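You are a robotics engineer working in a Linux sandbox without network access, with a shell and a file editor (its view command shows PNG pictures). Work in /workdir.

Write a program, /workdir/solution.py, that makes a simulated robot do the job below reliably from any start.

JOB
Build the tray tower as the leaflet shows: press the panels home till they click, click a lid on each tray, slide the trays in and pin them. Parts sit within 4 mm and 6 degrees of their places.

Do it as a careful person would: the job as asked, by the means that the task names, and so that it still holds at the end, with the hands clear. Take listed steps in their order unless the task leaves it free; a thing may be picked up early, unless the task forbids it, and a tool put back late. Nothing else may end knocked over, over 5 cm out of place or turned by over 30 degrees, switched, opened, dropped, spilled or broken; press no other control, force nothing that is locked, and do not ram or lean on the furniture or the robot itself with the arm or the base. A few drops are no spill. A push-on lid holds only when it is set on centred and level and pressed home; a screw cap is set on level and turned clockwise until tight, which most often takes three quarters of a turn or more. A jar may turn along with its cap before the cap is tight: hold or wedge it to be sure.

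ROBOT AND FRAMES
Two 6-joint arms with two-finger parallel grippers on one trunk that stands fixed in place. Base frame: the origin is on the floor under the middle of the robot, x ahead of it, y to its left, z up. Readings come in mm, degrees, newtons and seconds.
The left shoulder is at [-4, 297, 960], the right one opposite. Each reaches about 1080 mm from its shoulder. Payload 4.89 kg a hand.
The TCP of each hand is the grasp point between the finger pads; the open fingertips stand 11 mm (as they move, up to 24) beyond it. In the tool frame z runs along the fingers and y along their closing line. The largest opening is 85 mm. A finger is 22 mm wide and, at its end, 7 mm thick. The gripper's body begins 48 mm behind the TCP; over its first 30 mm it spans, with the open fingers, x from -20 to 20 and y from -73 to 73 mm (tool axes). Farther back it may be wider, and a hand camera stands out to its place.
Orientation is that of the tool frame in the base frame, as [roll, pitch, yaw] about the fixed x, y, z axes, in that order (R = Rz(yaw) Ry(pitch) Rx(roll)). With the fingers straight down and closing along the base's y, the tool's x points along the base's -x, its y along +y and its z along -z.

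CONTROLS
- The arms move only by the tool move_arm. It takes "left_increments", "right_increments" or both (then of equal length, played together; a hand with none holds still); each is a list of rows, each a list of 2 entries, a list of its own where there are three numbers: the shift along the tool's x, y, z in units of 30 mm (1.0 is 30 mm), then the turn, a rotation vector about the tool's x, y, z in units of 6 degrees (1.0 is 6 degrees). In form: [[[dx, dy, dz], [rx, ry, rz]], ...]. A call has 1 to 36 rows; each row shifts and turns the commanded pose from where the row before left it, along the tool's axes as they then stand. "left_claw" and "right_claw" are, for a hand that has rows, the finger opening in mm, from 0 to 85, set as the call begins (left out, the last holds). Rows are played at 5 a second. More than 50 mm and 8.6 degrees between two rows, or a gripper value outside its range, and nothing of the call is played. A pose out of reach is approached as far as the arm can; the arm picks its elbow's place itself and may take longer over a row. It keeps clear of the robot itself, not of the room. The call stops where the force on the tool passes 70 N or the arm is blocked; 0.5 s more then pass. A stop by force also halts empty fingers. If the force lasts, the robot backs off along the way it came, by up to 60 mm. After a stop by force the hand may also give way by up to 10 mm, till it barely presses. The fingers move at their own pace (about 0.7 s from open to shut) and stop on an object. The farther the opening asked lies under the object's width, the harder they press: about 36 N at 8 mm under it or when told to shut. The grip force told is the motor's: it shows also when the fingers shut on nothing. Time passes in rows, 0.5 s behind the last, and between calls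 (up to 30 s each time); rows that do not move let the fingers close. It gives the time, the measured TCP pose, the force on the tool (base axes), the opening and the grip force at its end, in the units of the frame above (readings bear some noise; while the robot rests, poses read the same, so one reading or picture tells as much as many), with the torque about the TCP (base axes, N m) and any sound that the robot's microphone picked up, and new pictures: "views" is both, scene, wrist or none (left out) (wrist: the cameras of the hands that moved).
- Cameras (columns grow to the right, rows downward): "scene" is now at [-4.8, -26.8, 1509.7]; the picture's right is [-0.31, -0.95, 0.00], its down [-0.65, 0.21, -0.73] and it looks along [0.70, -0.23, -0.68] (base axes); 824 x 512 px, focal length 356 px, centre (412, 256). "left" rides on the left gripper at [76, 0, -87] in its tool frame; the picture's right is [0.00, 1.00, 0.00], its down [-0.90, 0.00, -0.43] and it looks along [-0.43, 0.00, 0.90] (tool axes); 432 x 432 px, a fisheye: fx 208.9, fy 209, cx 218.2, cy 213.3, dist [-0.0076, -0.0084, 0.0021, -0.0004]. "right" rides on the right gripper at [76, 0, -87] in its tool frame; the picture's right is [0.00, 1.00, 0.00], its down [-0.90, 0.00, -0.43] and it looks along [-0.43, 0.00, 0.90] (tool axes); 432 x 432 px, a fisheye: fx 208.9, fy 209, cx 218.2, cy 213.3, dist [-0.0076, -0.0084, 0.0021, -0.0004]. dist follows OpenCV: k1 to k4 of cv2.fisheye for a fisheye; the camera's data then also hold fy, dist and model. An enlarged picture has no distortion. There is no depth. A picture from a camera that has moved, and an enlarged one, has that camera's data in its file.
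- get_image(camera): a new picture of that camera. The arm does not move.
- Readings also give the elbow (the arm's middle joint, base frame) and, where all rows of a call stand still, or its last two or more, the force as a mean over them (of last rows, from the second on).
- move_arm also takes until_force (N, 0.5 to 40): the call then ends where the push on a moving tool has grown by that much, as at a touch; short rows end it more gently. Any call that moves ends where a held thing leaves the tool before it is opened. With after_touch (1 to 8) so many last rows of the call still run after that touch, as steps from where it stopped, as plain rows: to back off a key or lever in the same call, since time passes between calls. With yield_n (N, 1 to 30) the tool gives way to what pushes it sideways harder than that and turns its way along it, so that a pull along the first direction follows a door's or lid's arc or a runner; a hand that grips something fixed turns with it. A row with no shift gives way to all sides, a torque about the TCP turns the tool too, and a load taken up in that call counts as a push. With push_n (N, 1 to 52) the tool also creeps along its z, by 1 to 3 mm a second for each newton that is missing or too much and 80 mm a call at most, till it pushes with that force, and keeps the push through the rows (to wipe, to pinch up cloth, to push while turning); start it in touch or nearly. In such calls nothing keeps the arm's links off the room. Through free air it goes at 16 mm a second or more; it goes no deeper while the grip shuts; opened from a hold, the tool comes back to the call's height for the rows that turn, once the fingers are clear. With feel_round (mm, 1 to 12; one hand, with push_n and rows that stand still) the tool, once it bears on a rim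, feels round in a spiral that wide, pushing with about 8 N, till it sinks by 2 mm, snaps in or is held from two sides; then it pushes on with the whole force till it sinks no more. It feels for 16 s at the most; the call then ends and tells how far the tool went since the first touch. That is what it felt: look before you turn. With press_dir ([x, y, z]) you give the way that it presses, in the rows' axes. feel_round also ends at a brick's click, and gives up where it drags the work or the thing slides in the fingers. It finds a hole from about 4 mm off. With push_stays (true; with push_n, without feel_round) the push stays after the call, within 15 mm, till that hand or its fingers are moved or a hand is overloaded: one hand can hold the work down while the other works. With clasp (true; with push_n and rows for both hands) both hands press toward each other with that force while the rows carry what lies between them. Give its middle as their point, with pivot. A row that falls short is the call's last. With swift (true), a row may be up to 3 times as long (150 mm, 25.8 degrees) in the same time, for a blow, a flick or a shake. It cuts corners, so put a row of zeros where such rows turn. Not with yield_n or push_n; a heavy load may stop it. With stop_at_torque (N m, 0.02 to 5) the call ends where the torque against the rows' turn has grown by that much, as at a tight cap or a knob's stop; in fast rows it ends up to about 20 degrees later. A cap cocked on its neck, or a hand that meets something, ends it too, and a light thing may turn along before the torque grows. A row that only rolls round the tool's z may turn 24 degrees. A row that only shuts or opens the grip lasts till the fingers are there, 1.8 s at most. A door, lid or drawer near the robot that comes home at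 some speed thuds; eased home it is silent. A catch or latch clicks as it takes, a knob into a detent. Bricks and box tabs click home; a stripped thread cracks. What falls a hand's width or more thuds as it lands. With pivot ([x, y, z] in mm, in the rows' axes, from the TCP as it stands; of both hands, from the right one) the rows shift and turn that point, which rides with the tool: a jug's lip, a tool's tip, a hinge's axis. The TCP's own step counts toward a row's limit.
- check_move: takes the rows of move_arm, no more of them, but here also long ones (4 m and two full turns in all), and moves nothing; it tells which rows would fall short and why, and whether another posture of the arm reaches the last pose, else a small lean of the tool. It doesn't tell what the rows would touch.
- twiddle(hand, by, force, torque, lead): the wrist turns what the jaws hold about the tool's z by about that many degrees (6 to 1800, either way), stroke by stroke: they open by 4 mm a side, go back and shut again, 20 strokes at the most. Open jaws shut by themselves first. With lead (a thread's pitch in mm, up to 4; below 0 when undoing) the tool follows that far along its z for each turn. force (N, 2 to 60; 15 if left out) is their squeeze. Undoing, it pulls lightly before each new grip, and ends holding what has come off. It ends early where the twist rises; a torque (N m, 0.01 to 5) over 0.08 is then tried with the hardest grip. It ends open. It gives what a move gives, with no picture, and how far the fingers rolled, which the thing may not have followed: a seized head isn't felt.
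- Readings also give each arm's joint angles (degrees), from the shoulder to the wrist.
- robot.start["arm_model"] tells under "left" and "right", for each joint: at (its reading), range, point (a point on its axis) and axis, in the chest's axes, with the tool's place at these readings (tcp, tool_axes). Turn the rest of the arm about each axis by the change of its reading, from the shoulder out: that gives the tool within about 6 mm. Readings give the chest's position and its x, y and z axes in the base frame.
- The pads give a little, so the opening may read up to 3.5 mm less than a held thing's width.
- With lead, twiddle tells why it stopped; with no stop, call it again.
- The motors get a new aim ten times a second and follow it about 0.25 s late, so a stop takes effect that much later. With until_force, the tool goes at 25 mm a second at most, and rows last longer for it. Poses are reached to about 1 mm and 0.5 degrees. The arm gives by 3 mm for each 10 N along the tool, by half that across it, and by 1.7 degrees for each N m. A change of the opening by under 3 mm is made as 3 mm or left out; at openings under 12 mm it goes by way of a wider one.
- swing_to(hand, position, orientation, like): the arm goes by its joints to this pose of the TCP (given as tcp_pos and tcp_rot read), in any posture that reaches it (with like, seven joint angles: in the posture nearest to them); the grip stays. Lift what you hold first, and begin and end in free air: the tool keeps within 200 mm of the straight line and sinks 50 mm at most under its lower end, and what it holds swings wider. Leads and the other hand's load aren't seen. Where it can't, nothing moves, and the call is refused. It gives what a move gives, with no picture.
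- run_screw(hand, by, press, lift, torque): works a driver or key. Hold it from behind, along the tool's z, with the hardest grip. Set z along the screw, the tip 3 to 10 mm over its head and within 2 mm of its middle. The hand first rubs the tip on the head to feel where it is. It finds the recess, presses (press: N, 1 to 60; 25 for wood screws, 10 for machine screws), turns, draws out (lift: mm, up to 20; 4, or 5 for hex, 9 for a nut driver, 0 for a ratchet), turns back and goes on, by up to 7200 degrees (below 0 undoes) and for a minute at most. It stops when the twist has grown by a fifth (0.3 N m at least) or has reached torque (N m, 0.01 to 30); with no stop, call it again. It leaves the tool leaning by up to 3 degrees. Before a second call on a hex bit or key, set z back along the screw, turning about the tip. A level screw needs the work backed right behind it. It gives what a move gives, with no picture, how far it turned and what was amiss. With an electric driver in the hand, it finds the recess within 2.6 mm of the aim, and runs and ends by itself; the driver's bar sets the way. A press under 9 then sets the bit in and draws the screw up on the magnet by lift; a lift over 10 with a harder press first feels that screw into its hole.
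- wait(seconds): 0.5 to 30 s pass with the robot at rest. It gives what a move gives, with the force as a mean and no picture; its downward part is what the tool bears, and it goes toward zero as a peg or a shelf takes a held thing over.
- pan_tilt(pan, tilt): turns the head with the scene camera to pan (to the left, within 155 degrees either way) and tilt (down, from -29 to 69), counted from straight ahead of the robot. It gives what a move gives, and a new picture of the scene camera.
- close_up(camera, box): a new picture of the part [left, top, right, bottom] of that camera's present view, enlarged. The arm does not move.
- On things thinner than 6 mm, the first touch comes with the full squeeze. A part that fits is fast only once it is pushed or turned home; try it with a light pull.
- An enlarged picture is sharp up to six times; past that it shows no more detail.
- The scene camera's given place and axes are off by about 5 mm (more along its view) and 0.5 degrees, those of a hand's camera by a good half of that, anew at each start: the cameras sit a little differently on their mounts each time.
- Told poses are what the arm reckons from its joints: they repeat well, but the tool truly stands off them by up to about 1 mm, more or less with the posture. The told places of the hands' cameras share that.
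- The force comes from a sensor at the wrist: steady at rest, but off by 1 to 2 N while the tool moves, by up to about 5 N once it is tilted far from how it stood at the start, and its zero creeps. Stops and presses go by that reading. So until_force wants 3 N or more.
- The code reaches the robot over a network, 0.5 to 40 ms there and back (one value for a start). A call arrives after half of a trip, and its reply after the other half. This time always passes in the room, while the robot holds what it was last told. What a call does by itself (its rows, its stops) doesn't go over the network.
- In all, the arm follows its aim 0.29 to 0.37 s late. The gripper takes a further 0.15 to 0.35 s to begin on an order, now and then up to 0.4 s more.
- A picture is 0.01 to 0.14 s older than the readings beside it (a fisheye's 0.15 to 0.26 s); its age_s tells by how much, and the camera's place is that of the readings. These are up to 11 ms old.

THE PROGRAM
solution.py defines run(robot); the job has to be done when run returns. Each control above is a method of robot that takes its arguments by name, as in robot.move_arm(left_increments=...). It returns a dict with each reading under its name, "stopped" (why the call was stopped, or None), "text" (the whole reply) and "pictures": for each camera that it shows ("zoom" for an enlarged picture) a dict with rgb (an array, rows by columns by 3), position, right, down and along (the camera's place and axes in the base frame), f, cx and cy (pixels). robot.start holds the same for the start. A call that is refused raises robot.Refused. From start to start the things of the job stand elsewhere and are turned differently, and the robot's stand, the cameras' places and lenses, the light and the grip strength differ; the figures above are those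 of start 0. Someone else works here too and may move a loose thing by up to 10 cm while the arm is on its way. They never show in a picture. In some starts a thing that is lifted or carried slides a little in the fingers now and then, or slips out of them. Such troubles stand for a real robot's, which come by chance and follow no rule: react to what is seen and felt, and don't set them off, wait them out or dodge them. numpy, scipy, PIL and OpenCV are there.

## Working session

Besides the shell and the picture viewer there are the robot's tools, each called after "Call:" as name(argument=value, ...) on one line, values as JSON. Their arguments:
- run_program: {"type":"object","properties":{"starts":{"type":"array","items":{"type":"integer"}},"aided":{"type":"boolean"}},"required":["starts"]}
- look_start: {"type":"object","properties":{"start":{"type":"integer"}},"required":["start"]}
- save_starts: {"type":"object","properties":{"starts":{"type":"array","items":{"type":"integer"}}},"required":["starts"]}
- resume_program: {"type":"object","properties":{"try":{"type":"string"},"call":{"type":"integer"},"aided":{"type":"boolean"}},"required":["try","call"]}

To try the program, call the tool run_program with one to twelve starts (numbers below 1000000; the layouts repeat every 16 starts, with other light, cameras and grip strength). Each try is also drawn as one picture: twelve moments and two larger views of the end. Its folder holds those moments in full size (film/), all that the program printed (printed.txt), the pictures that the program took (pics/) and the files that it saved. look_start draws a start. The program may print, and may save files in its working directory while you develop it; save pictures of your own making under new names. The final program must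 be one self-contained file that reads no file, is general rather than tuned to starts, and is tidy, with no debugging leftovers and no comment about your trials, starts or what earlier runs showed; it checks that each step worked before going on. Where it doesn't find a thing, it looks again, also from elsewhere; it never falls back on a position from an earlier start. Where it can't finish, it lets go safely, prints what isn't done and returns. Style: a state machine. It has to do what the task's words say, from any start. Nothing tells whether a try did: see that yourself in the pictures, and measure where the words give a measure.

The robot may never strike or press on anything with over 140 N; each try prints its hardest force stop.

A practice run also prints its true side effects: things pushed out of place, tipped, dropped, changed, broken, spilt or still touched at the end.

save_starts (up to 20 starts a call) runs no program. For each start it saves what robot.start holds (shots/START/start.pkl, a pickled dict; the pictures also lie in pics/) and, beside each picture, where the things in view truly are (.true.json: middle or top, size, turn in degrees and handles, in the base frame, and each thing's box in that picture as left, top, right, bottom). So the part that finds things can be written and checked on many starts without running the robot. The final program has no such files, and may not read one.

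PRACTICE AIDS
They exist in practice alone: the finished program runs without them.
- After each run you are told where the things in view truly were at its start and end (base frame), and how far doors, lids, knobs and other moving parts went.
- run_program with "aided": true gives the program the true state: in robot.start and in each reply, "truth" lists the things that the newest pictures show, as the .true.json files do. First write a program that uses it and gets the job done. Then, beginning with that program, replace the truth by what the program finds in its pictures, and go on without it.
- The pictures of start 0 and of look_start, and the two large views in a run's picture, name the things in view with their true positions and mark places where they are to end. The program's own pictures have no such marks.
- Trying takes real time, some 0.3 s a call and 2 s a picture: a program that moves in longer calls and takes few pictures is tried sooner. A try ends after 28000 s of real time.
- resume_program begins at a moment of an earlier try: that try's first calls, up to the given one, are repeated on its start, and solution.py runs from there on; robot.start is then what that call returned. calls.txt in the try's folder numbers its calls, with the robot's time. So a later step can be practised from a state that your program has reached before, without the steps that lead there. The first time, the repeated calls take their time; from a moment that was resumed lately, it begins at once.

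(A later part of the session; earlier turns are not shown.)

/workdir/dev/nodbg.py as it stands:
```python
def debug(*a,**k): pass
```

View /workdir/m0.png

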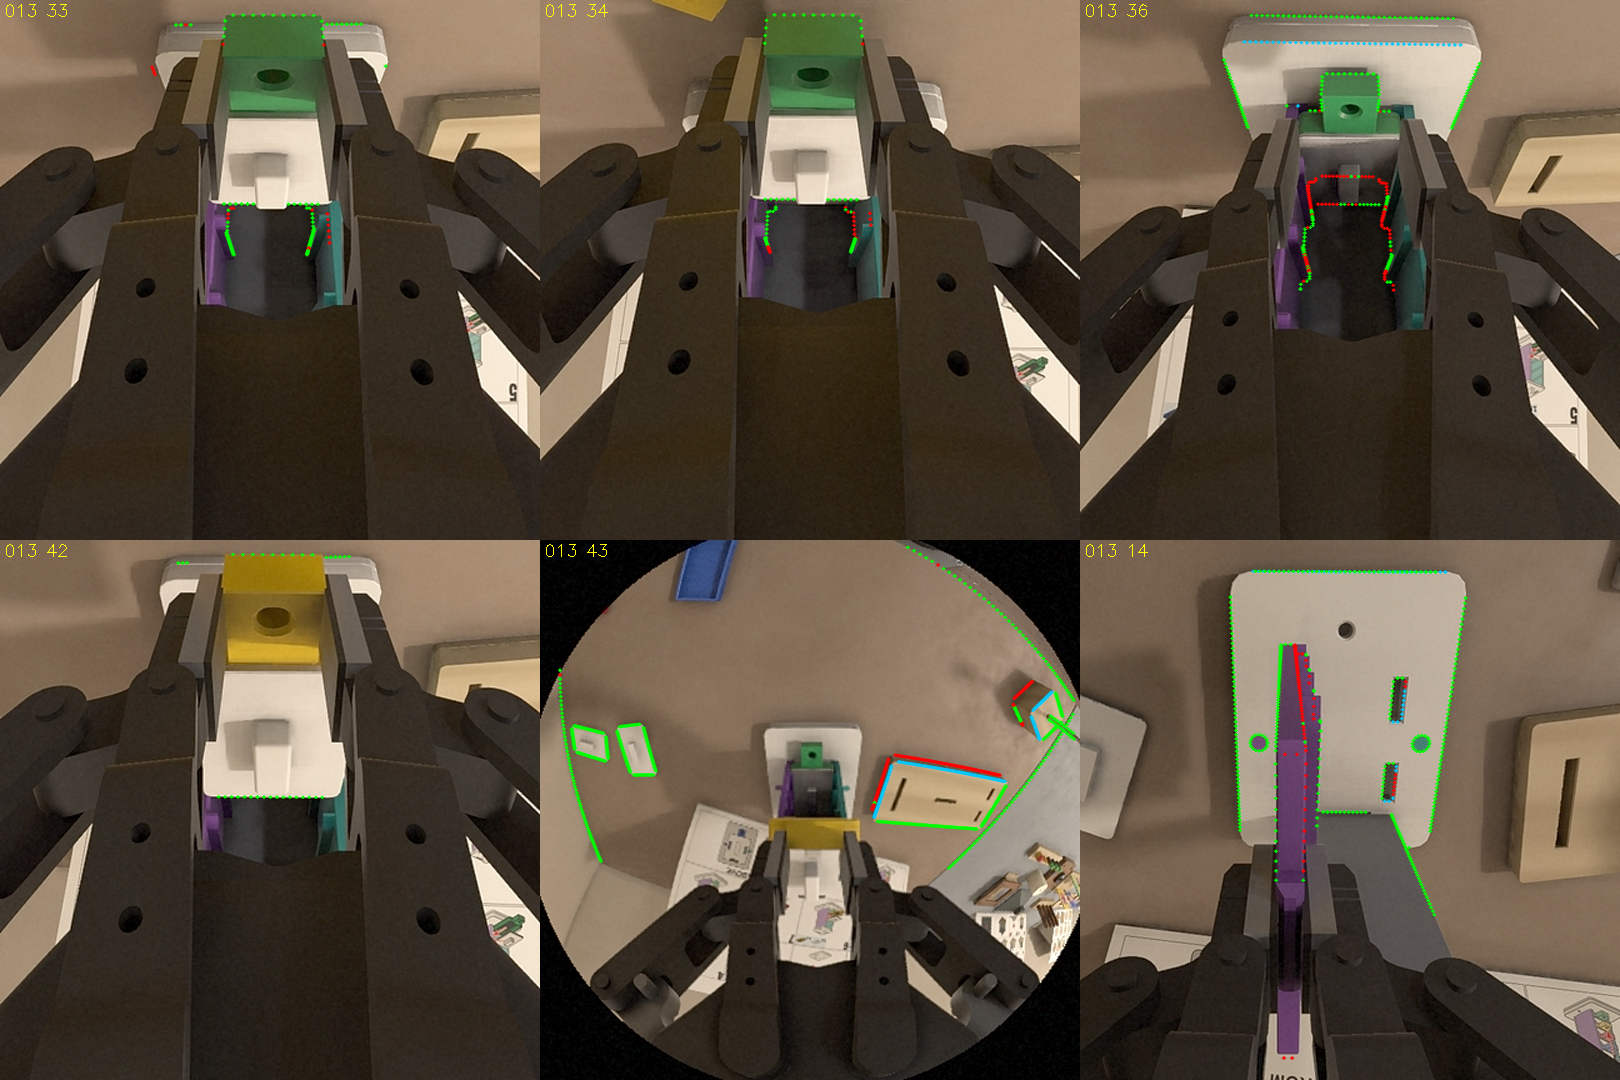

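```bash
cd /workdir; wc -l src/*.py dev/*.py; cat build.sh; cat src/a_geometry.py src/b_parts.py
```

```text
   133 src/a_geometry.py
   222 src/b_parts.py
   195 src/c_vision.py
    85 src/d_arm.py
   162 src/e_survey.py
   367 src/f_motion.py
   252 src/g_plan.py
   137 src/h_eyes.py
   358 src/i_builder.py
  1912 dev/S.py
    25 dev/c1.py
    28 dev/dbg.py
    48 dev/e1.py
    33 dev/e2.py
    21 dev/e3.py
    40 dev/e4.py
    63 dev/e5.py
    29 dev/e6.py
    53 dev/e7.py
    47 dev/meas.py
    17 dev/mont.py
     1 dev/nodbg.py
    30 dev/rect.py
    16 dev/show.py
    27 dev/tfind.py
    55 dev/tplan.py
    12 dev/util.py
    27 dev/v.py
    25 dev/world.py
    58 dev/x2.py
    53 dev/x3.py
    14 dev/x4.py
    63 dev/xlib.py
  4608 total
#!/bin/bash
# build.sh [extra files]: concatenates src/*.py (+ extras) into solution.py
cd /workdir; cat src/*.py "$@" > solution.py; cat src/*.py dev/nodbg.py > dev/S.py
"""Builds the tray tower: back, sides, top, four lidded trays and the locking pin.

Lengths are in mm, angles in degrees, forces in N. A pose is a 4 x 4 matrix.
"""
import copy
import itertools
from collections import Counter, namedtuple
from contextlib import contextmanager, suppress
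from enum import Enum, auto
from functools import lru_cache

import cv2
import numpy as np
from scipy.optimize import least_squares
from scipy.spatial.transform import Rotation

# ---------------------------------------------------------------- geometry

EYE = np.eye(4)
AXES = np.eye(3)


def pose(rotation=AXES, position=(0, 0, 0)):
    matrix = np.eye(4)
    matrix[:3, :3] = rotation
    matrix[:3, 3] = position
    return matrix


def shift(x=0.0, y=0.0, z=0.0):
    return pose(position=(x, y, z))


def turn(axis, degrees):
    c, s = np.cos(np.radians(degrees)), np.sin(np.radians(degrees))
    i, j = {"x": (1, 2), "y": (2, 0), "z": (0, 1)}[axis]
    matrix = np.eye(4)
    matrix[i, i] = matrix[j, j] = c
    matrix[j, i], matrix[i, j] = s, -s
    return matrix


inv = np.linalg.inv


def squared(matrix):
    """The same pose, rid of rounding errors."""
    return pose(Rotation.from_matrix(matrix[:3, :3]).as_matrix(), matrix[:3, 3])


def apply(matrix, points):
    return np.asarray(points, float) @ matrix[:3, :3].T + matrix[:3, 3]


def from_twist(twist):
    """The pose for three shifts and a rotation vector."""
    return pose(Rotation.from_rotvec(twist[3:], degrees=True).as_matrix(), twist[:3])


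def to_twist(matrix):
    return np.r_[matrix[:3, 3], Rotation.from_matrix(matrix[:3, :3]).as_rotvec(degrees=True)]


def difference(a, b):
    """The distance and the angle between two poses."""
    twist = to_twist(inv(a) @ b)
    return np.linalg.norm(twist[:3]), np.linalg.norm(twist[3:])


def heading(matrix):
    return np.degrees(np.arctan2(matrix[1, 0], matrix[0, 0]))


def slant(matrix):
    """How far a part's z axis is from the vertical."""
    return np.degrees(np.arccos(np.clip(matrix[2, 2], -1, 1)))


def flat(x, y, z, yaw):
    return shift(x, y, z) @ turn("z", yaw)


def wrap(degrees):
    return (degrees + 180) % 360 - 180


def unit(vectors):
    vectors = np.asarray(vectors, float)
    return vectors / np.maximum(np.linalg.norm(vectors, axis=-1, keepdims=True), 1e-9)


def dot(a, b):
    return np.sum(a * b, axis=-1)


def pointing(yaw, lean=0.0):
    """A tool turned so that its camera trails the heading yaw and its fingers lean ahead."""
    return turn("z", yaw) @ turn("y", 180 - lean)


class Box:
    def __init__(self, xs, ys, zs, frame=EYE):
        limits = np.sort(np.array([xs, ys, zs], float), axis=1)
        self.half = (limits[:, 1] - limits[:, 0]) / 2
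        self.frame = frame @ pose(position=limits.mean(axis=1))

    def placed(self, frame, grow=0.0):
        box = copy.copy(self)
        box.half, box.frame = self.half + grow, frame @ self.frame
        return box

    def local(self, points):
        return (points - self.frame[:3, 3]) @ self.frame[:3, :3]

    def distance(self, points):
        """From each point to the box; below zero inside it."""
        over = np.abs(self.local(points)) - self.half
        return np.linalg.norm(np.maximum(over, 0), axis=-1) + np.minimum(over.max(axis=-1), 0)

    def crossed(self, starts, ends):
        """Which of the straight lines run through the box."""
        a = self.local(starts)
        way = self.local(ends) - a
        way = np.where(np.abs(way) < 1e-9, 1e-9, way)
        low, high = (-self.half - a) / way, (self.half - a) / way
        enter, leave = np.minimum(low, high).max(axis=-1), np.maximum(low, high).min(axis=-1)
        return np.maximum(enter, 0) < np.minimum(leave, 1)

    def wire(self, spacing):
        """Points along the twelve edges."""
        ticks = [np.linspace(-1, 1, max(2, int(np.ceil(2 * h / spacing)) + 1)) for h in self.half]
        grid = np.array(list(itertools.product(*ticks)))
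        return apply(self.frame, grid[(np.abs(grid) == 1).sum(axis=1) >= 2] * self.half)


# ---------------------------------------------------------------- the parts

UP = AXES[2]
TINTS = {  # weights on log RGB that tell a part from what lies round it; the stronger of them counts
    "white": [(0.0, 0.3, 0.7)], "wood": [(0.5, 0.6, -0.1)], "black": [(-0.4, -0.3, -0.3)],
    "grey": [(-2.0, 0.0, 2.0), (-0.2, -0.2, -0.2)], "steel": [(0.0, 0.3, 0.7), (-0.4, -0.3, -0.3)],
    "teal": [(-1.0, 0.7, 0.3)], "purple": [(0.3, -1.2, 0.9)], "green": [(-0.8, 1.1, -0.3)],
    "yellow": [(0.5, 0.5, -1.0)], "red": [(1.0, -0.7, -0.3)], "blue": [(-0.8, 0.0, 0.8)],
    "brown": [(2.0, 0.0, -2.0), (-0.4, -0.3, -0.3)],
}


class Shape:
    """A part's solid boxes, and points on those of its edges that show in pictures."""

    def __init__(self):
        self.boxes = []
        self.coloured = []
        self.rows = []

    def solid(self, box, tint=None):
        self.boxes.append(box)
        if tint:
            self.coloured.append((box, tint))

    def point(self, place, tangent, face_a, face_b, tint, outline_only=False, bulge=0.0):
        self.rows.append(np.r_[place, unit(tangent), face_a, face_b, TINTS[tint][0], TINTS[tint][-1],
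                               outline_only, bulge])

    def edge(self, start, end, face_a, face_b, tint, outline_only=False, bulge=0.0, spacing=2.5):
        start, end = np.array(start, float), np.array(end, float)
        count = max(2, int(np.linalg.norm(end - start) / spacing))
        for share in (np.arange(count) + 0.5) / count:
            self.point(start + share * (end - start), end - start, face_a, face_b, tint, outline_only, bulge)

    def rectangle(self, xs, ys, z, tint, trim=0.7, face=UP, sense=1, **options):
        """The rim of a level face; sense -1 makes it the rim of a hole."""
        for side in (0, 1):
            out = (2 * side - 1) * sense
            self.edge((xs[side], ys[0] + trim, z), (xs[side], ys[1] - trim, z), face, (out, 0, 0), tint, **options)
            self.edge((xs[0] + trim, ys[side], z), (xs[1] - trim, ys[side], z), face, (0, out, 0), tint, **options)

    def block(self, xs, ys, zs, tint, radius=0.0, outline_only=False):
        """A solid box whose upright corners may be rounded."""
        self.solid(Box(xs, ys, zs), tint)
        self.rectangle(xs, ys, zs[1], tint, radius + 0.7, outline_only=outline_only)
        self.rectangle(xs, ys, zs[0], tint, radius + 0.7, face=-UP, outline_only=True)
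        if not radius:
            for i, j in itertools.product((0, 1), repeat=2):
                self.edge((xs[i], ys[j], zs[0] + 0.7), (xs[i], ys[j], zs[1] - 0.7),
                          (2 * i - 1, 0, 0), (0, 2 * j - 1, 0), tint, outline_only)

    def circle(self, centre, radius, tint, face=UP, sense=1, painted=False, count=16, **options):
        for angle in np.linspace(0, 2 * np.pi, count, endpoint=False):
            out = np.array([np.cos(angle), np.sin(angle), 0])
            side = 0.01 * out - face if painted else sense * out
            self.point(np.array(centre) + radius * out, np.cross(UP, out), face, side, tint, **options)

    def rod(self, radius, zs, tint, spacing):
        """An upright cylinder. Its outline lies wherever its side turns away from the camera."""
        self.solid(Box(around(0, 0.7 * radius), around(0, 0.7 * radius), zs), tint)
        for bulge in (radius, -radius):
            self.edge((0, 0, zs[0] + 2), (0, 0, zs[1] - 2), UP, UP, tint, bulge=bulge, spacing=spacing)

    def done(self):
        table = np.array(self.rows)
        self.points, self.tangents, self.face_a, self.face_b = np.split(table[:, :12], 4, axis=1)
        self.tints = table[:, 12:18].reshape(-1, 2, 3)
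        self.outline_only, self.bulge = table[:, 18] > 0, table[:, 19]
        self.wire = np.vstack([box.wire(max(12, box.half.max() / 10)) for box in self.boxes])
        return self


def around(middle, half):
    return middle - half, middle + half


BASE_HEIGHT = 18.0
PANEL_HEIGHT = 132.0     # between the shoulders
FOOT_TAB = 11.5
HEAD_TAB = 7.5
PANEL_X = 31.0
PIN_Y = -52.0
TRAY_HOLE_Y = -62.5
TRAY_HEIGHT = 14.0
LID_LIP = 3.8
LID_PLATE = 6.0
LID_HEIGHT = 14.5
TOP_PLATE = 8.0
TOP_HEIGHT = 28.0
RAILS = (4.0, 36.0, 68.0, 100.0)   # their upper faces, over the base
PIN_LENGTH = 140.0
PIN_HEAD = 16.0
TABLE_HEIGHT = 740.0
TABLE_SIZE = (790.0, 833.0)   # front to back, wall to left edge


def base_shape():
    """Origin under its middle; the trays enter from -y, the purple side stands at +x."""
    shape = Shape()
    shape.block((-60, 60), (-80, 80), (0, BASE_HEIGHT), "white", radius=10)
    for xs, ys in ((around(0, 20.4), around(58.5, 3.4)), (around(PANEL_X, 3.4), around(10, 30.4)),
                   (around(-PANEL_X, 3.4), around(-15, 12.4)), (around(-PANEL_X, 3.4), around(35, 12.4))):
        shape.rectangle(xs, ys, BASE_HEIGHT - 0.8, "white", sense=-1)
    shape.circle((47, 10, BASE_HEIGHT), 5, "purple", painted=True)
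    shape.circle((-47, 10, BASE_HEIGHT), 5, "teal", painted=True)
    return shape.done()


def panel_shape(half_width, tint, tabs, rail_side=0):
    """Origin in the middle of the lower shoulder; x runs through the panel."""
    shape = Shape()
    shape.block((-3, 3), (-half_width, half_width), (0, PANEL_HEIGHT), tint)
    shape.solid(Box((-3, 3), (-15, 15), (PANEL_HEIGHT, PANEL_HEIGHT + HEAD_TAB)))
    for ys in tabs:
        shape.solid(Box((-3, 3), ys, (-FOOT_TAB, 0)))
    for rail in RAILS if rail_side else ():
        shape.block(sorted((3 * rail_side, 8 * rail_side)), (4 - half_width, half_width), (rail - 4, rail), tint,
                    outline_only=True)
    return shape.done()


def top_shape():
    """Origin on its underside, midway between the side slots."""
    shape = Shape()
    shape.block((-41.7, 41.7), (-44.8, 53.8), (0, TOP_PLATE), "white", radius=4)
    for xs, ys in ((around(0, 15.4), around(48.5, 3.4)), (around(PANEL_X, 3.4), around(0, 15.4)),
                   (around(-PANEL_X, 3.4), around(0, 15.4))):
        shape.rectangle(xs, ys, TOP_PLATE, "white", sense=-1)
    shape.solid(Box((-7, 7), (-22, 22), (TOP_PLATE, TOP_HEIGHT)))
    return shape.done()


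def tray_shape(tint):
    """Origin under the middle of its body; the handle points to -y."""
    shape = Shape()
    shape.block((-27, 27), (-44, 44), (0, TRAY_HEIGHT), tint, radius=4, outline_only=True)
    shape.block((-13, 13), (-74, -44), (0, TRAY_HEIGHT), tint, outline_only=True)
    shape.circle((0, TRAY_HOLE_Y, TRAY_HEIGHT - 1.5), 4.5, tint, sense=-1)
    return shape.done()


def lid_shape():
    """Origin under its middle."""
    shape = Shape()
    shape.block((-27, 27), (-44, 44), (LID_LIP, LID_PLATE), "white", radius=4, outline_only=True)
    shape.solid(Box((-24, 24), (-41, 41), (0, LID_LIP)))
    shape.solid(Box((-6, 6), (-18, 18), (LID_PLATE, LID_HEIGHT)))
    return shape.done()


def rack_shape():
    shape = Shape()
    shape.block((-110, 110), (-55, 55), (0, 18), "wood", radius=6)
    return shape.done()


def pin_block_shape():
    shape = Shape()
    shape.block((-30, 30), (-30, 30), (0, 45), "wood", radius=5)
    return shape.done()


def pin_shape():
    """Origin at its tip."""
    shape = Shape()
    shape.rod(3, (0, PIN_LENGTH - PIN_HEAD), "steel", spacing=5)
    shape.rod(9, (PIN_LENGTH - PIN_HEAD, PIN_LENGTH), "black", spacing=1.5)
    shape.circle((0, 0, 0.5), 2.5, "steel", face=-UP, count=32, outline_only=True)
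    shape.circle((0, 0, PIN_LENGTH - PIN_HEAD), 9, "black", face=-UP, count=24, outline_only=True)
    shape.circle((0, 0, PIN_LENGTH - 1), 8.5, "black", count=24, outline_only=True)
    return shape.done()


def leaflet_shape():
    """Origin in the middle of its foot; it leans back toward +x."""
    shape = Shape()
    board = turn("y", -60.5)
    shape.solid(Box((0, 301), (-210, 210), (-6, 0), board))
    shape.coloured += [(Box((4, 40), (-210, 210), (0, 2)), "white"), (Box((-30, -4), (-210, 210), (0, 2)), "brown"),
                       (Box((-4, 24), (-290, -226), (0, 2)), "brown")]
    shape.solid(Box((0, 160), (-210, 210), (0, 4)))
    corners = apply(board, [(0, -210, 0), (301, -210, 0), (301, 210, 0), (0, 210, 0)])
    for start, end in zip(corners, np.roll(corners, -1, axis=0)):
        out = unit(np.cross(end - start, board[:3, 2]))
        shape.edge(start, end, board[:3, 2], 0.01 * out - board[:3, 2], "white", spacing=8)
    return shape.done()


def table_shape():
    """Origin on its top, at the front corner by the wall; x runs to the back, y to the left."""
    shape = Shape()
    depth, width = TABLE_SIZE
    shape.solid(Box((0, depth), (0, width), (-25, -1)))
    shape.edge((0, 0, 0), (depth, 0, 0), UP, (0, -0.01, -1), "brown", spacing=8)
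    shape.edge((0, width, 0), (depth, width, 0), UP, (0, 0.01, -1), "brown", spacing=8)
    shape.edge((0, 0, 0), (0, width, 0), UP, (-0.01, 0, -1), "white", spacing=8)
    return shape.done()


TRAYS = ("green", "yellow", "red", "blue")   # from the bottom up, as in the leaflet
PANELS = ("back", "purple", "teal")
SHAPES = {
    "base": base_shape(), "top": top_shape(), "lid": lid_shape(), "rack": rack_shape(),
    "block": pin_block_shape(), "pin": pin_shape(), "leaflet": leaflet_shape(), "table": table_shape(),
    "back": panel_shape(34, "grey", [(-20, 20)]),
    "purple": panel_shape(45, "purple", [(-30, 30)], rail_side=-1),
    "teal": panel_shape(45, "teal", [(-37, -13), (13, 37)], rail_side=1),
    **{colour: tray_shape(colour) for colour in TRAYS},
}
IN_HOLDER = {"back": flat(0, 0, 18, 90), "purple": shift(85, 0, 18), "teal": shift(-85, 0, 18), "pin": shift(z=5)}
ON_TRAY = shift(z=TRAY_HEIGHT - LID_LIP)
IN_TOWER = {
    "back": flat(0, 58.5, BASE_HEIGHT, 90),
    "purple": flat(PANEL_X, 10, BASE_HEIGHT, 0),
    "teal": flat(-PANEL_X, 10, BASE_HEIGHT, 0),
    "top": shift(0, 10, BASE_HEIGHT + PANEL_HEIGHT),
    "pin": shift(0, PIN_Y, BASE_HEIGHT + RAILS[-1] + TRAY_HEIGHT + PIN_HEAD - PIN_LENGTH),
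    **{colour: shift(0, PIN_Y - TRAY_HOLE_Y, BASE_HEIGHT + rail) for colour, rail in zip(TRAYS, RAILS)},
}
```

```bash
cd /workdir; cat src/c_vision.py src/d_arm.py
```

```text
# ---------------------------------------------------------------- pictures and edge fitting

class Picture:
    """One picture with its camera, and the boxes and balls of the robot that block its view."""

    def __init__(self, data, correction=EYE, boxes=(), balls=None):
        self.rgb = np.asarray(data["rgb"], np.float32)
        axes = np.array([data["right"], data["down"], data["along"]], float).T
        self.told = pose(Rotation.from_matrix(axes).as_matrix(), data["position"])
        self.frame = self.told @ correction
        self.focal = np.array([data["f"], data.get("fy", data["f"])])
        self.middle = np.array([data["cx"], data["cy"]]) - 0.5
        self.bend = data["dist"] if data.get("model") == "fisheye" else None
        self.boxes = list(boxes)
        self.balls = np.zeros((0, 4)) if balls is None else balls

    @property
    def eye(self):
        return self.frame[:3, 3]

    def project(self, points):
        local = (np.asarray(points, float) - self.eye) @ self.frame[:3, :3]
        if self.bend is None:
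            return self.middle + self.focal * local[..., :2] / np.maximum(local[..., 2:], 1e-3)
        off = np.maximum(np.hypot(local[..., 0], local[..., 1]), 1e-9)
        angle = np.arctan2(off, local[..., 2])
        angle = angle * (1 + sum(k * angle ** (2 * i + 2) for i, k in enumerate(self.bend)))
        return self.middle + self.focal * local[..., :2] * (angle / off)[..., None]

    def inside(self, pixels, border=2):
        size = np.array(self.rgb.shape[1::-1])
        within = np.all((pixels >= border) & (pixels <= size - 1 - border), axis=-1)
        if self.bend is not None:
            within &= np.linalg.norm(pixels - self.middle, axis=-1) < 1.1 * self.focal[0]
        return within

    def hidden(self, points, boxes=()):
        covered = np.zeros(points.shape[:-1], bool)
        for box in itertools.chain(self.boxes, boxes):
            covered |= box.crossed(points, self.eye)
        ways = unit(points - self.eye)
        for ball in self.balls:
            to_ball = ball[:3] - self.eye
            along = ways @ to_ball
            covered |= (along > 0) & (to_ball @ to_ball - along ** 2 < ball[3] ** 2)
        return covered

    def sample(self, pixels):
        pixels = np.clip(pixels, -10, 5000).astype(np.float32)
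        return cv2.remap(self.rgb, pixels[..., 0], pixels[..., 1], cv2.INTER_LINEAR, borderMode=cv2.BORDER_REPLICATE)

    def scale(self, point):
        """Pixels per mm at a point."""
        across = unit(np.cross(point - self.eye, self.frame[:3, 1]))
        return np.linalg.norm(self.project(point + across) - self.project(point))


class Trace:
    """How strong an edge the picture shows across each visible edge point of a placed shape."""

    def __init__(self, shape, place, picture, blockers, reach, frame):
        points = apply(place, shape.points)
        to_eye = unit(picture.eye - points)
        tangents, face_a, face_b = (ways @ place[:3, :3].T for ways in (shape.tangents, shape.face_a, shape.face_b))
        across = unit(np.cross(tangents, to_eye))
        bulge = shape.bulge[:, None]
        points = points + bulge * across
        face_a = np.where(bulge != 0, unit(bulge * across + to_eye), face_a)
        face_b = np.where(bulge != 0, unit(bulge * across - to_eye), face_b)
        sees_a, sees_b = dot(face_a, to_eye) > 0, dot(face_b, to_eye) > 0
        pixels = picture.project(points)
        keep = np.where(shape.outline_only, sees_a ^ sees_b, sees_a | sees_b) & picture.inside(pixels, 4)
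        across *= np.sign(dot(across, face_a + face_b))[:, None]
        own = [box.placed(place) for box in shape.boxes]
        beside = points + 0.8 * across
        for box in own:
            keep &= ~box.crossed(points + 0.05 * across + 2 * to_eye, picture.eye)
            keep &= ~(shape.outline_only & box.crossed(beside - 300 * to_eye, beside + 300 * to_eye))
        keep[keep] = ~picture.hidden(points[keep], blockers)
        self.index = np.flatnonzero(keep)
        self.reach = reach
        self.count = len(self.index)
        if not self.count:
            return
        points, pixels = points[keep], pixels[keep]
        along = unit(picture.project(points + tangents[keep]) - pixels)
        normal = along[:, ::-1] * (1, -1)
        normal *= -np.sign(dot(picture.project(points + across[keep]) - pixels, normal))[:, None]
        self.pixels, self.normal = pixels, normal
        self.slopes = np.stack([dot(picture.project(apply(frame @ from_twist(0.01 * step) @ inv(frame), points))
                                    - pixels, normal) / 0.01 for step in np.eye(6)], axis=1)
        steps = np.arange(-reach - 2, reach + 3)
        line = pixels[:, None] + steps[None, :, None] * normal[:, None]
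        colours = sum(picture.sample(line + side * along[:, None]) for side in (-1.5, -0.5, 0.5, 1.5)) / 4
        self.change = colours[:, 2:] - colours[:, :-2]
        logs = np.log(colours + 10)
        log_change = logs[:, 2:] - logs[:, :-2]
        tinted = (log_change @ shape.tints[keep].transpose(0, 2, 1)).max(axis=-1)
        self.outline = (sees_a ^ sees_b)[keep]
        self.strength = np.where(self.outline[:, None], np.maximum(tinted, 0), np.abs(log_change.mean(axis=-1)))

    def votes(self, twists, slack):
        """The mean edge strength that each of the small moves would meet."""
        strength = np.minimum(self.strength / 0.35, 1).astype(np.float32)
        strength = cv2.GaussianBlur(cv2.dilate(strength, np.ones((1, 2 * slack + 1))), (0, 1), 0.5 * slack + 0.5)
        rows = np.arange(self.count)[::max(1, self.count // 150)]
        offsets = np.rint(twists @ self.slopes[rows].T).astype(int) + self.reach + 1
        return strength[rows, np.clip(offsets, 0, strength.shape[1] - 1)].mean(axis=1)

    def offsets(self):
        """For each point, the pixels to its edge and how clear that edge is."""
        inner = self.strength[:, 1:-1]
        peaks = (inner >= self.strength[:, :-2]) & (inner >= self.strength[:, 2:])
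        steps = np.arange(-self.reach, self.reach + 1)
        best = np.argmax(inner * peaks / (1 + (steps / (0.7 * self.reach)) ** 2), axis=1)
        rows = np.arange(self.count)
        clear = inner[rows, best] * peaks[rows, best]
        near = self.change[rows[:, None], best[:, None] + np.arange(3)]
        before, middle, after = dot(near, unit(near[:, 1])[:, None]).T
        fine = np.clip(0.5 * (after - before) / np.maximum(2 * middle - before - after, 1e-3), -1, 1)
        return steps[best] + fine, np.clip((clear - 0.04) / 0.1, 0, 1)


class Fit:
    """Moves a shape, or several joined ones, until its edges lie on those in the pictures.

    The moves are shifts along and turns about the axes of frame. play gives for each of the six how far
    it may be off; those with search set are tried over their whole play first.
    """

    def __init__(self, members, place, pictures, play, blockers=(), frame=None, search=True):
        self.members = members if isinstance(members, list) else [(members, EYE)]
        self.place = place
        self.pictures = pictures
        self.blockers = list(blockers)
        self.play = np.maximum(np.array(play, float), 1e-4)
        self.mount = inv(place) @ (place if frame is None else frame)
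        self.quality, self.agreement, self.count = 0.0, 0.0, 0
        self.spread = np.full(6, np.inf)
        if search:
            self.search()
        self.refine()

    def traces(self, reach):
        found = []
        for picture in self.pictures:
            for shape, offset in self.members:
                others = [box.placed(self.place @ there, 0.2) for other, there in self.members
                          if there is not offset for box in other.boxes]
                found.append(Trace(shape, self.place @ offset, picture, self.blockers + others, reach,
                                   self.place @ self.mount))
        return [trace for trace in found if trace.count]

    def move(self, twist):
        self.place = self.place @ self.mount @ from_twist(twist) @ inv(self.mount)

    def search(self):
        traces = self.traces(1)
        if not traces:
            return
        sweep = np.percentile(np.abs(np.vstack([trace.slopes for trace in traces])), 90, axis=0) * self.play
        wide = np.argsort(-sweep)[:3]
        step = max(1.5, sweep[wide].max() / 10)
        ticks = [np.linspace(-1, 1, 2 * int(sweep[i] / step) + 1) * self.play[i]
                 if i in wide and sweep[i] > step else [0.0] for i in range(6)]
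        twists = np.stack(np.meshgrid(*ticks), axis=-1).reshape(-1, 6)
        traces = self.traces(int(min(120, 1.5 * sweep[wide].max() + 4)))
        votes = sum(trace.count * trace.votes(twists, int(step / 2)) for trace in traces)
        votes *= 1 - 0.03 * np.sum((twists / self.play) ** 2, axis=1)
        self.move(twists[np.argmax(votes)])

    def refine(self):
        start = self.place
        for reach in (5, 3, 2, 2):
            traces = self.traces(reach)
            self.count = sum(trace.count for trace in traces)
            if self.count < 8:
                return
            offsets, clear = np.hstack([trace.offsets() for trace in traces])
            slopes = np.vstack([trace.slopes for trace in traces])
            moved = to_twist(inv(start @ self.mount) @ self.place @ self.mount)
            twist = np.zeros(6)
            for width in (1.0, 0.5, 0.3, 0.25, 0.25):
                weights = clear / (1 + ((offsets - slopes @ twist) / (width * reach)) ** 2) ** 2
                normal = slopes.T @ (slopes * weights[:, None]) + np.diag(self.play ** -2)
                twist = np.linalg.solve(normal, slopes.T @ (weights * offsets) - moved / self.play ** 2)
            self.move(twist)
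        misses = offsets - slopes @ twist
        good = (np.abs(misses) < 1.2) & (clear > 0.5)
        outline = np.hstack([trace.outline for trace in traces])
        self.quality = good[outline].mean() if outline.any() else 0.0
        self.agreement = good.mean()
        self.spread = np.sqrt(np.diag(np.linalg.inv(normal)))


# ---------------------------------------------------------------- the shape of the robot

HANDS = ("left", "right")
CAMERA = shift(76.4, 0, -86.4) @ turn("y", -25.5) @ turn("z", 90)
OPEN = 85.0


def fingertip(gap):
    """How far the fingertips stand beyond the TCP at this opening."""
    return 11 + 0.95 * (np.sqrt(57.15 ** 2 - (gap / 2 - 5) ** 2) - 43.1)


def gripper_boxes(gap):
    """The gripper in the tool frame; the first two boxes are the finger pads."""
    tip, half = fingertip(gap), gap / 2
    pads, rest = [], []
    for side in (1, -1):
        pads.append(Box((-11, 11), (side * half, side * (half + 7.5)), (tip - 38, tip)))
        rest.append(Box((-8, 8), (side * (half + 7), side * (half + 14)), (tip - 41, tip - 6)))
        rest.append(Box((-14, 14), (side * (half + 2), side * (half + 33)), (tip - 56, tip - 40)))
        for near, far in (((half + 8, tip - 47), (13, -80)), ((half + 26, tip - 50), (half / 3 + 50, tip - 101))):
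            dy, dz = side * (far[0] - near[0]), far[1] - near[1]
            link = shift(0, side * near[0], near[1]) @ turn("x", np.degrees(np.arctan2(dz, dy)))
            rest.append(Box((-19, 19), (-5, np.hypot(dy, dz) + 5), (-7, 7), link))
    rest += [Box((-15, 15), (-27, 27), (-70, -48)), Box((-18, 18), (-41, 41), (-100, -66)),
             Box((-37, 37), (-26, 26), (-150, -99)), Box((-26, 26), (-37, 37), (-150, -99)),
             Box((-56, -32), (-17, 17), (-127, -83))]
    camera = Box((-14, 14), (-13, 13), (-29, -1), CAMERA)
    return pads + rest + [camera]


def ball_chain(start, end, radius, count):
    share = np.linspace(0, 1, count)[:, None]
    centres = start[..., None, :] * (1 - share) + end[..., None, :] * share
    return np.concatenate([centres, np.full(centres.shape[:-1] + (1,), float(radius))], axis=-1)


class Arm:
    """Closed-form kinematics of one arm in its elbow-up posture. The left arm is worked out in a mirror."""

    def __init__(self, model, chest):
        points, axes = np.array(model["point"]), np.array(model["axis"])
        self.mirror = np.array([1, -np.sign(points[0, 1]), 1])
        self.foot = (points[0] + chest) * self.mirror
        across = axes[1]
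        level = points - np.outer(points @ across, across)
        self.upper = np.linalg.norm(level[3] - level[1])
        self.fore = np.linalg.norm(level[4] - level[3])
        self.offsets = np.abs((points[[1, 4, 5]] - points[0]) @ across)
        self.wrist = abs((points[6] - points[5]) @ axes[5])
        self.hand = abs((np.array(model["tcp"]) - points[5]) @ axes[6])
        self.limits = np.array(model["range"])[[0, 1, 3, 4, 5, 6]]

    def solve(self, tools):
        """For tool poses: the joint angles, the reach to spare, and balls (x, y, z, radius) that fill the links."""
        x_axis, z_axis, tcp = (tools[..., :3, i] * self.mirror for i in (0, 2, 3))
        centre = tcp - self.hand * z_axis
        span = centre - self.foot
        flat_span = np.maximum(np.hypot(span[..., 0], span[..., 1]), self.offsets[2] + 1)
        pan = np.arctan2(span[..., 1], span[..., 0]) - np.arcsin(self.offsets[2] / flat_span)
        ahead = np.stack([np.cos(pan), np.sin(pan), 0 * pan], axis=-1)
        inward = np.cross(UP, ahead)
        link = unit(np.cross(z_axis, inward))
        wrist = centre - self.wrist * link - self.offsets[2] * inward
        out, up = dot(wrist - self.foot, ahead), (wrist - self.foot)[..., 2]
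        length = np.hypot(out, up)
        bend = np.arccos(np.clip((length ** 2 - self.upper ** 2 - self.fore ** 2) / (2 * self.upper * self.fore), -1, 1))
        lift = np.arctan2(out, up) - np.arctan2(self.fore * np.sin(bend), self.upper + self.fore * np.cos(bend))
        pitch = lift + bend + np.arctan2(link[..., 2], dot(link, ahead))
        swing = np.arccos(np.clip(dot(z_axis, inward), -1, 1))
        roll = np.arctan2(dot(np.cross(-link, x_axis), z_axis), dot(-link, x_axis))
        joints = np.degrees(np.stack([pan, lift, bend, pitch, swing, roll], axis=-1))
        elbow = self.foot + self.upper * (np.sin(lift)[..., None] * ahead + np.cos(lift)[..., None] * UP)
        shoulder_in, fore_in, wrist_in = (offset * inward for offset in self.offsets)
        balls = np.concatenate([
            ball_chain(self.foot + shoulder_in, elbow + shoulder_in, 58, 8),
            ball_chain(elbow + 25 * inward, elbow + 145 * inward, 62, 3),
            ball_chain(elbow + fore_in, wrist + fore_in, 43, 10),
            ball_chain(wrist - 13 * inward, wrist + wrist_in, 45, 5),
            ball_chain(wrist + wrist_in - 15 * link, centre, 44, 4),
            ball_chain(centre - 20 * z_axis, centre + 80 * z_axis, 43, 5)], axis=-2)
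        balls[..., :3] *= self.mirror
        return joints, self.upper + self.fore - length, balls
```

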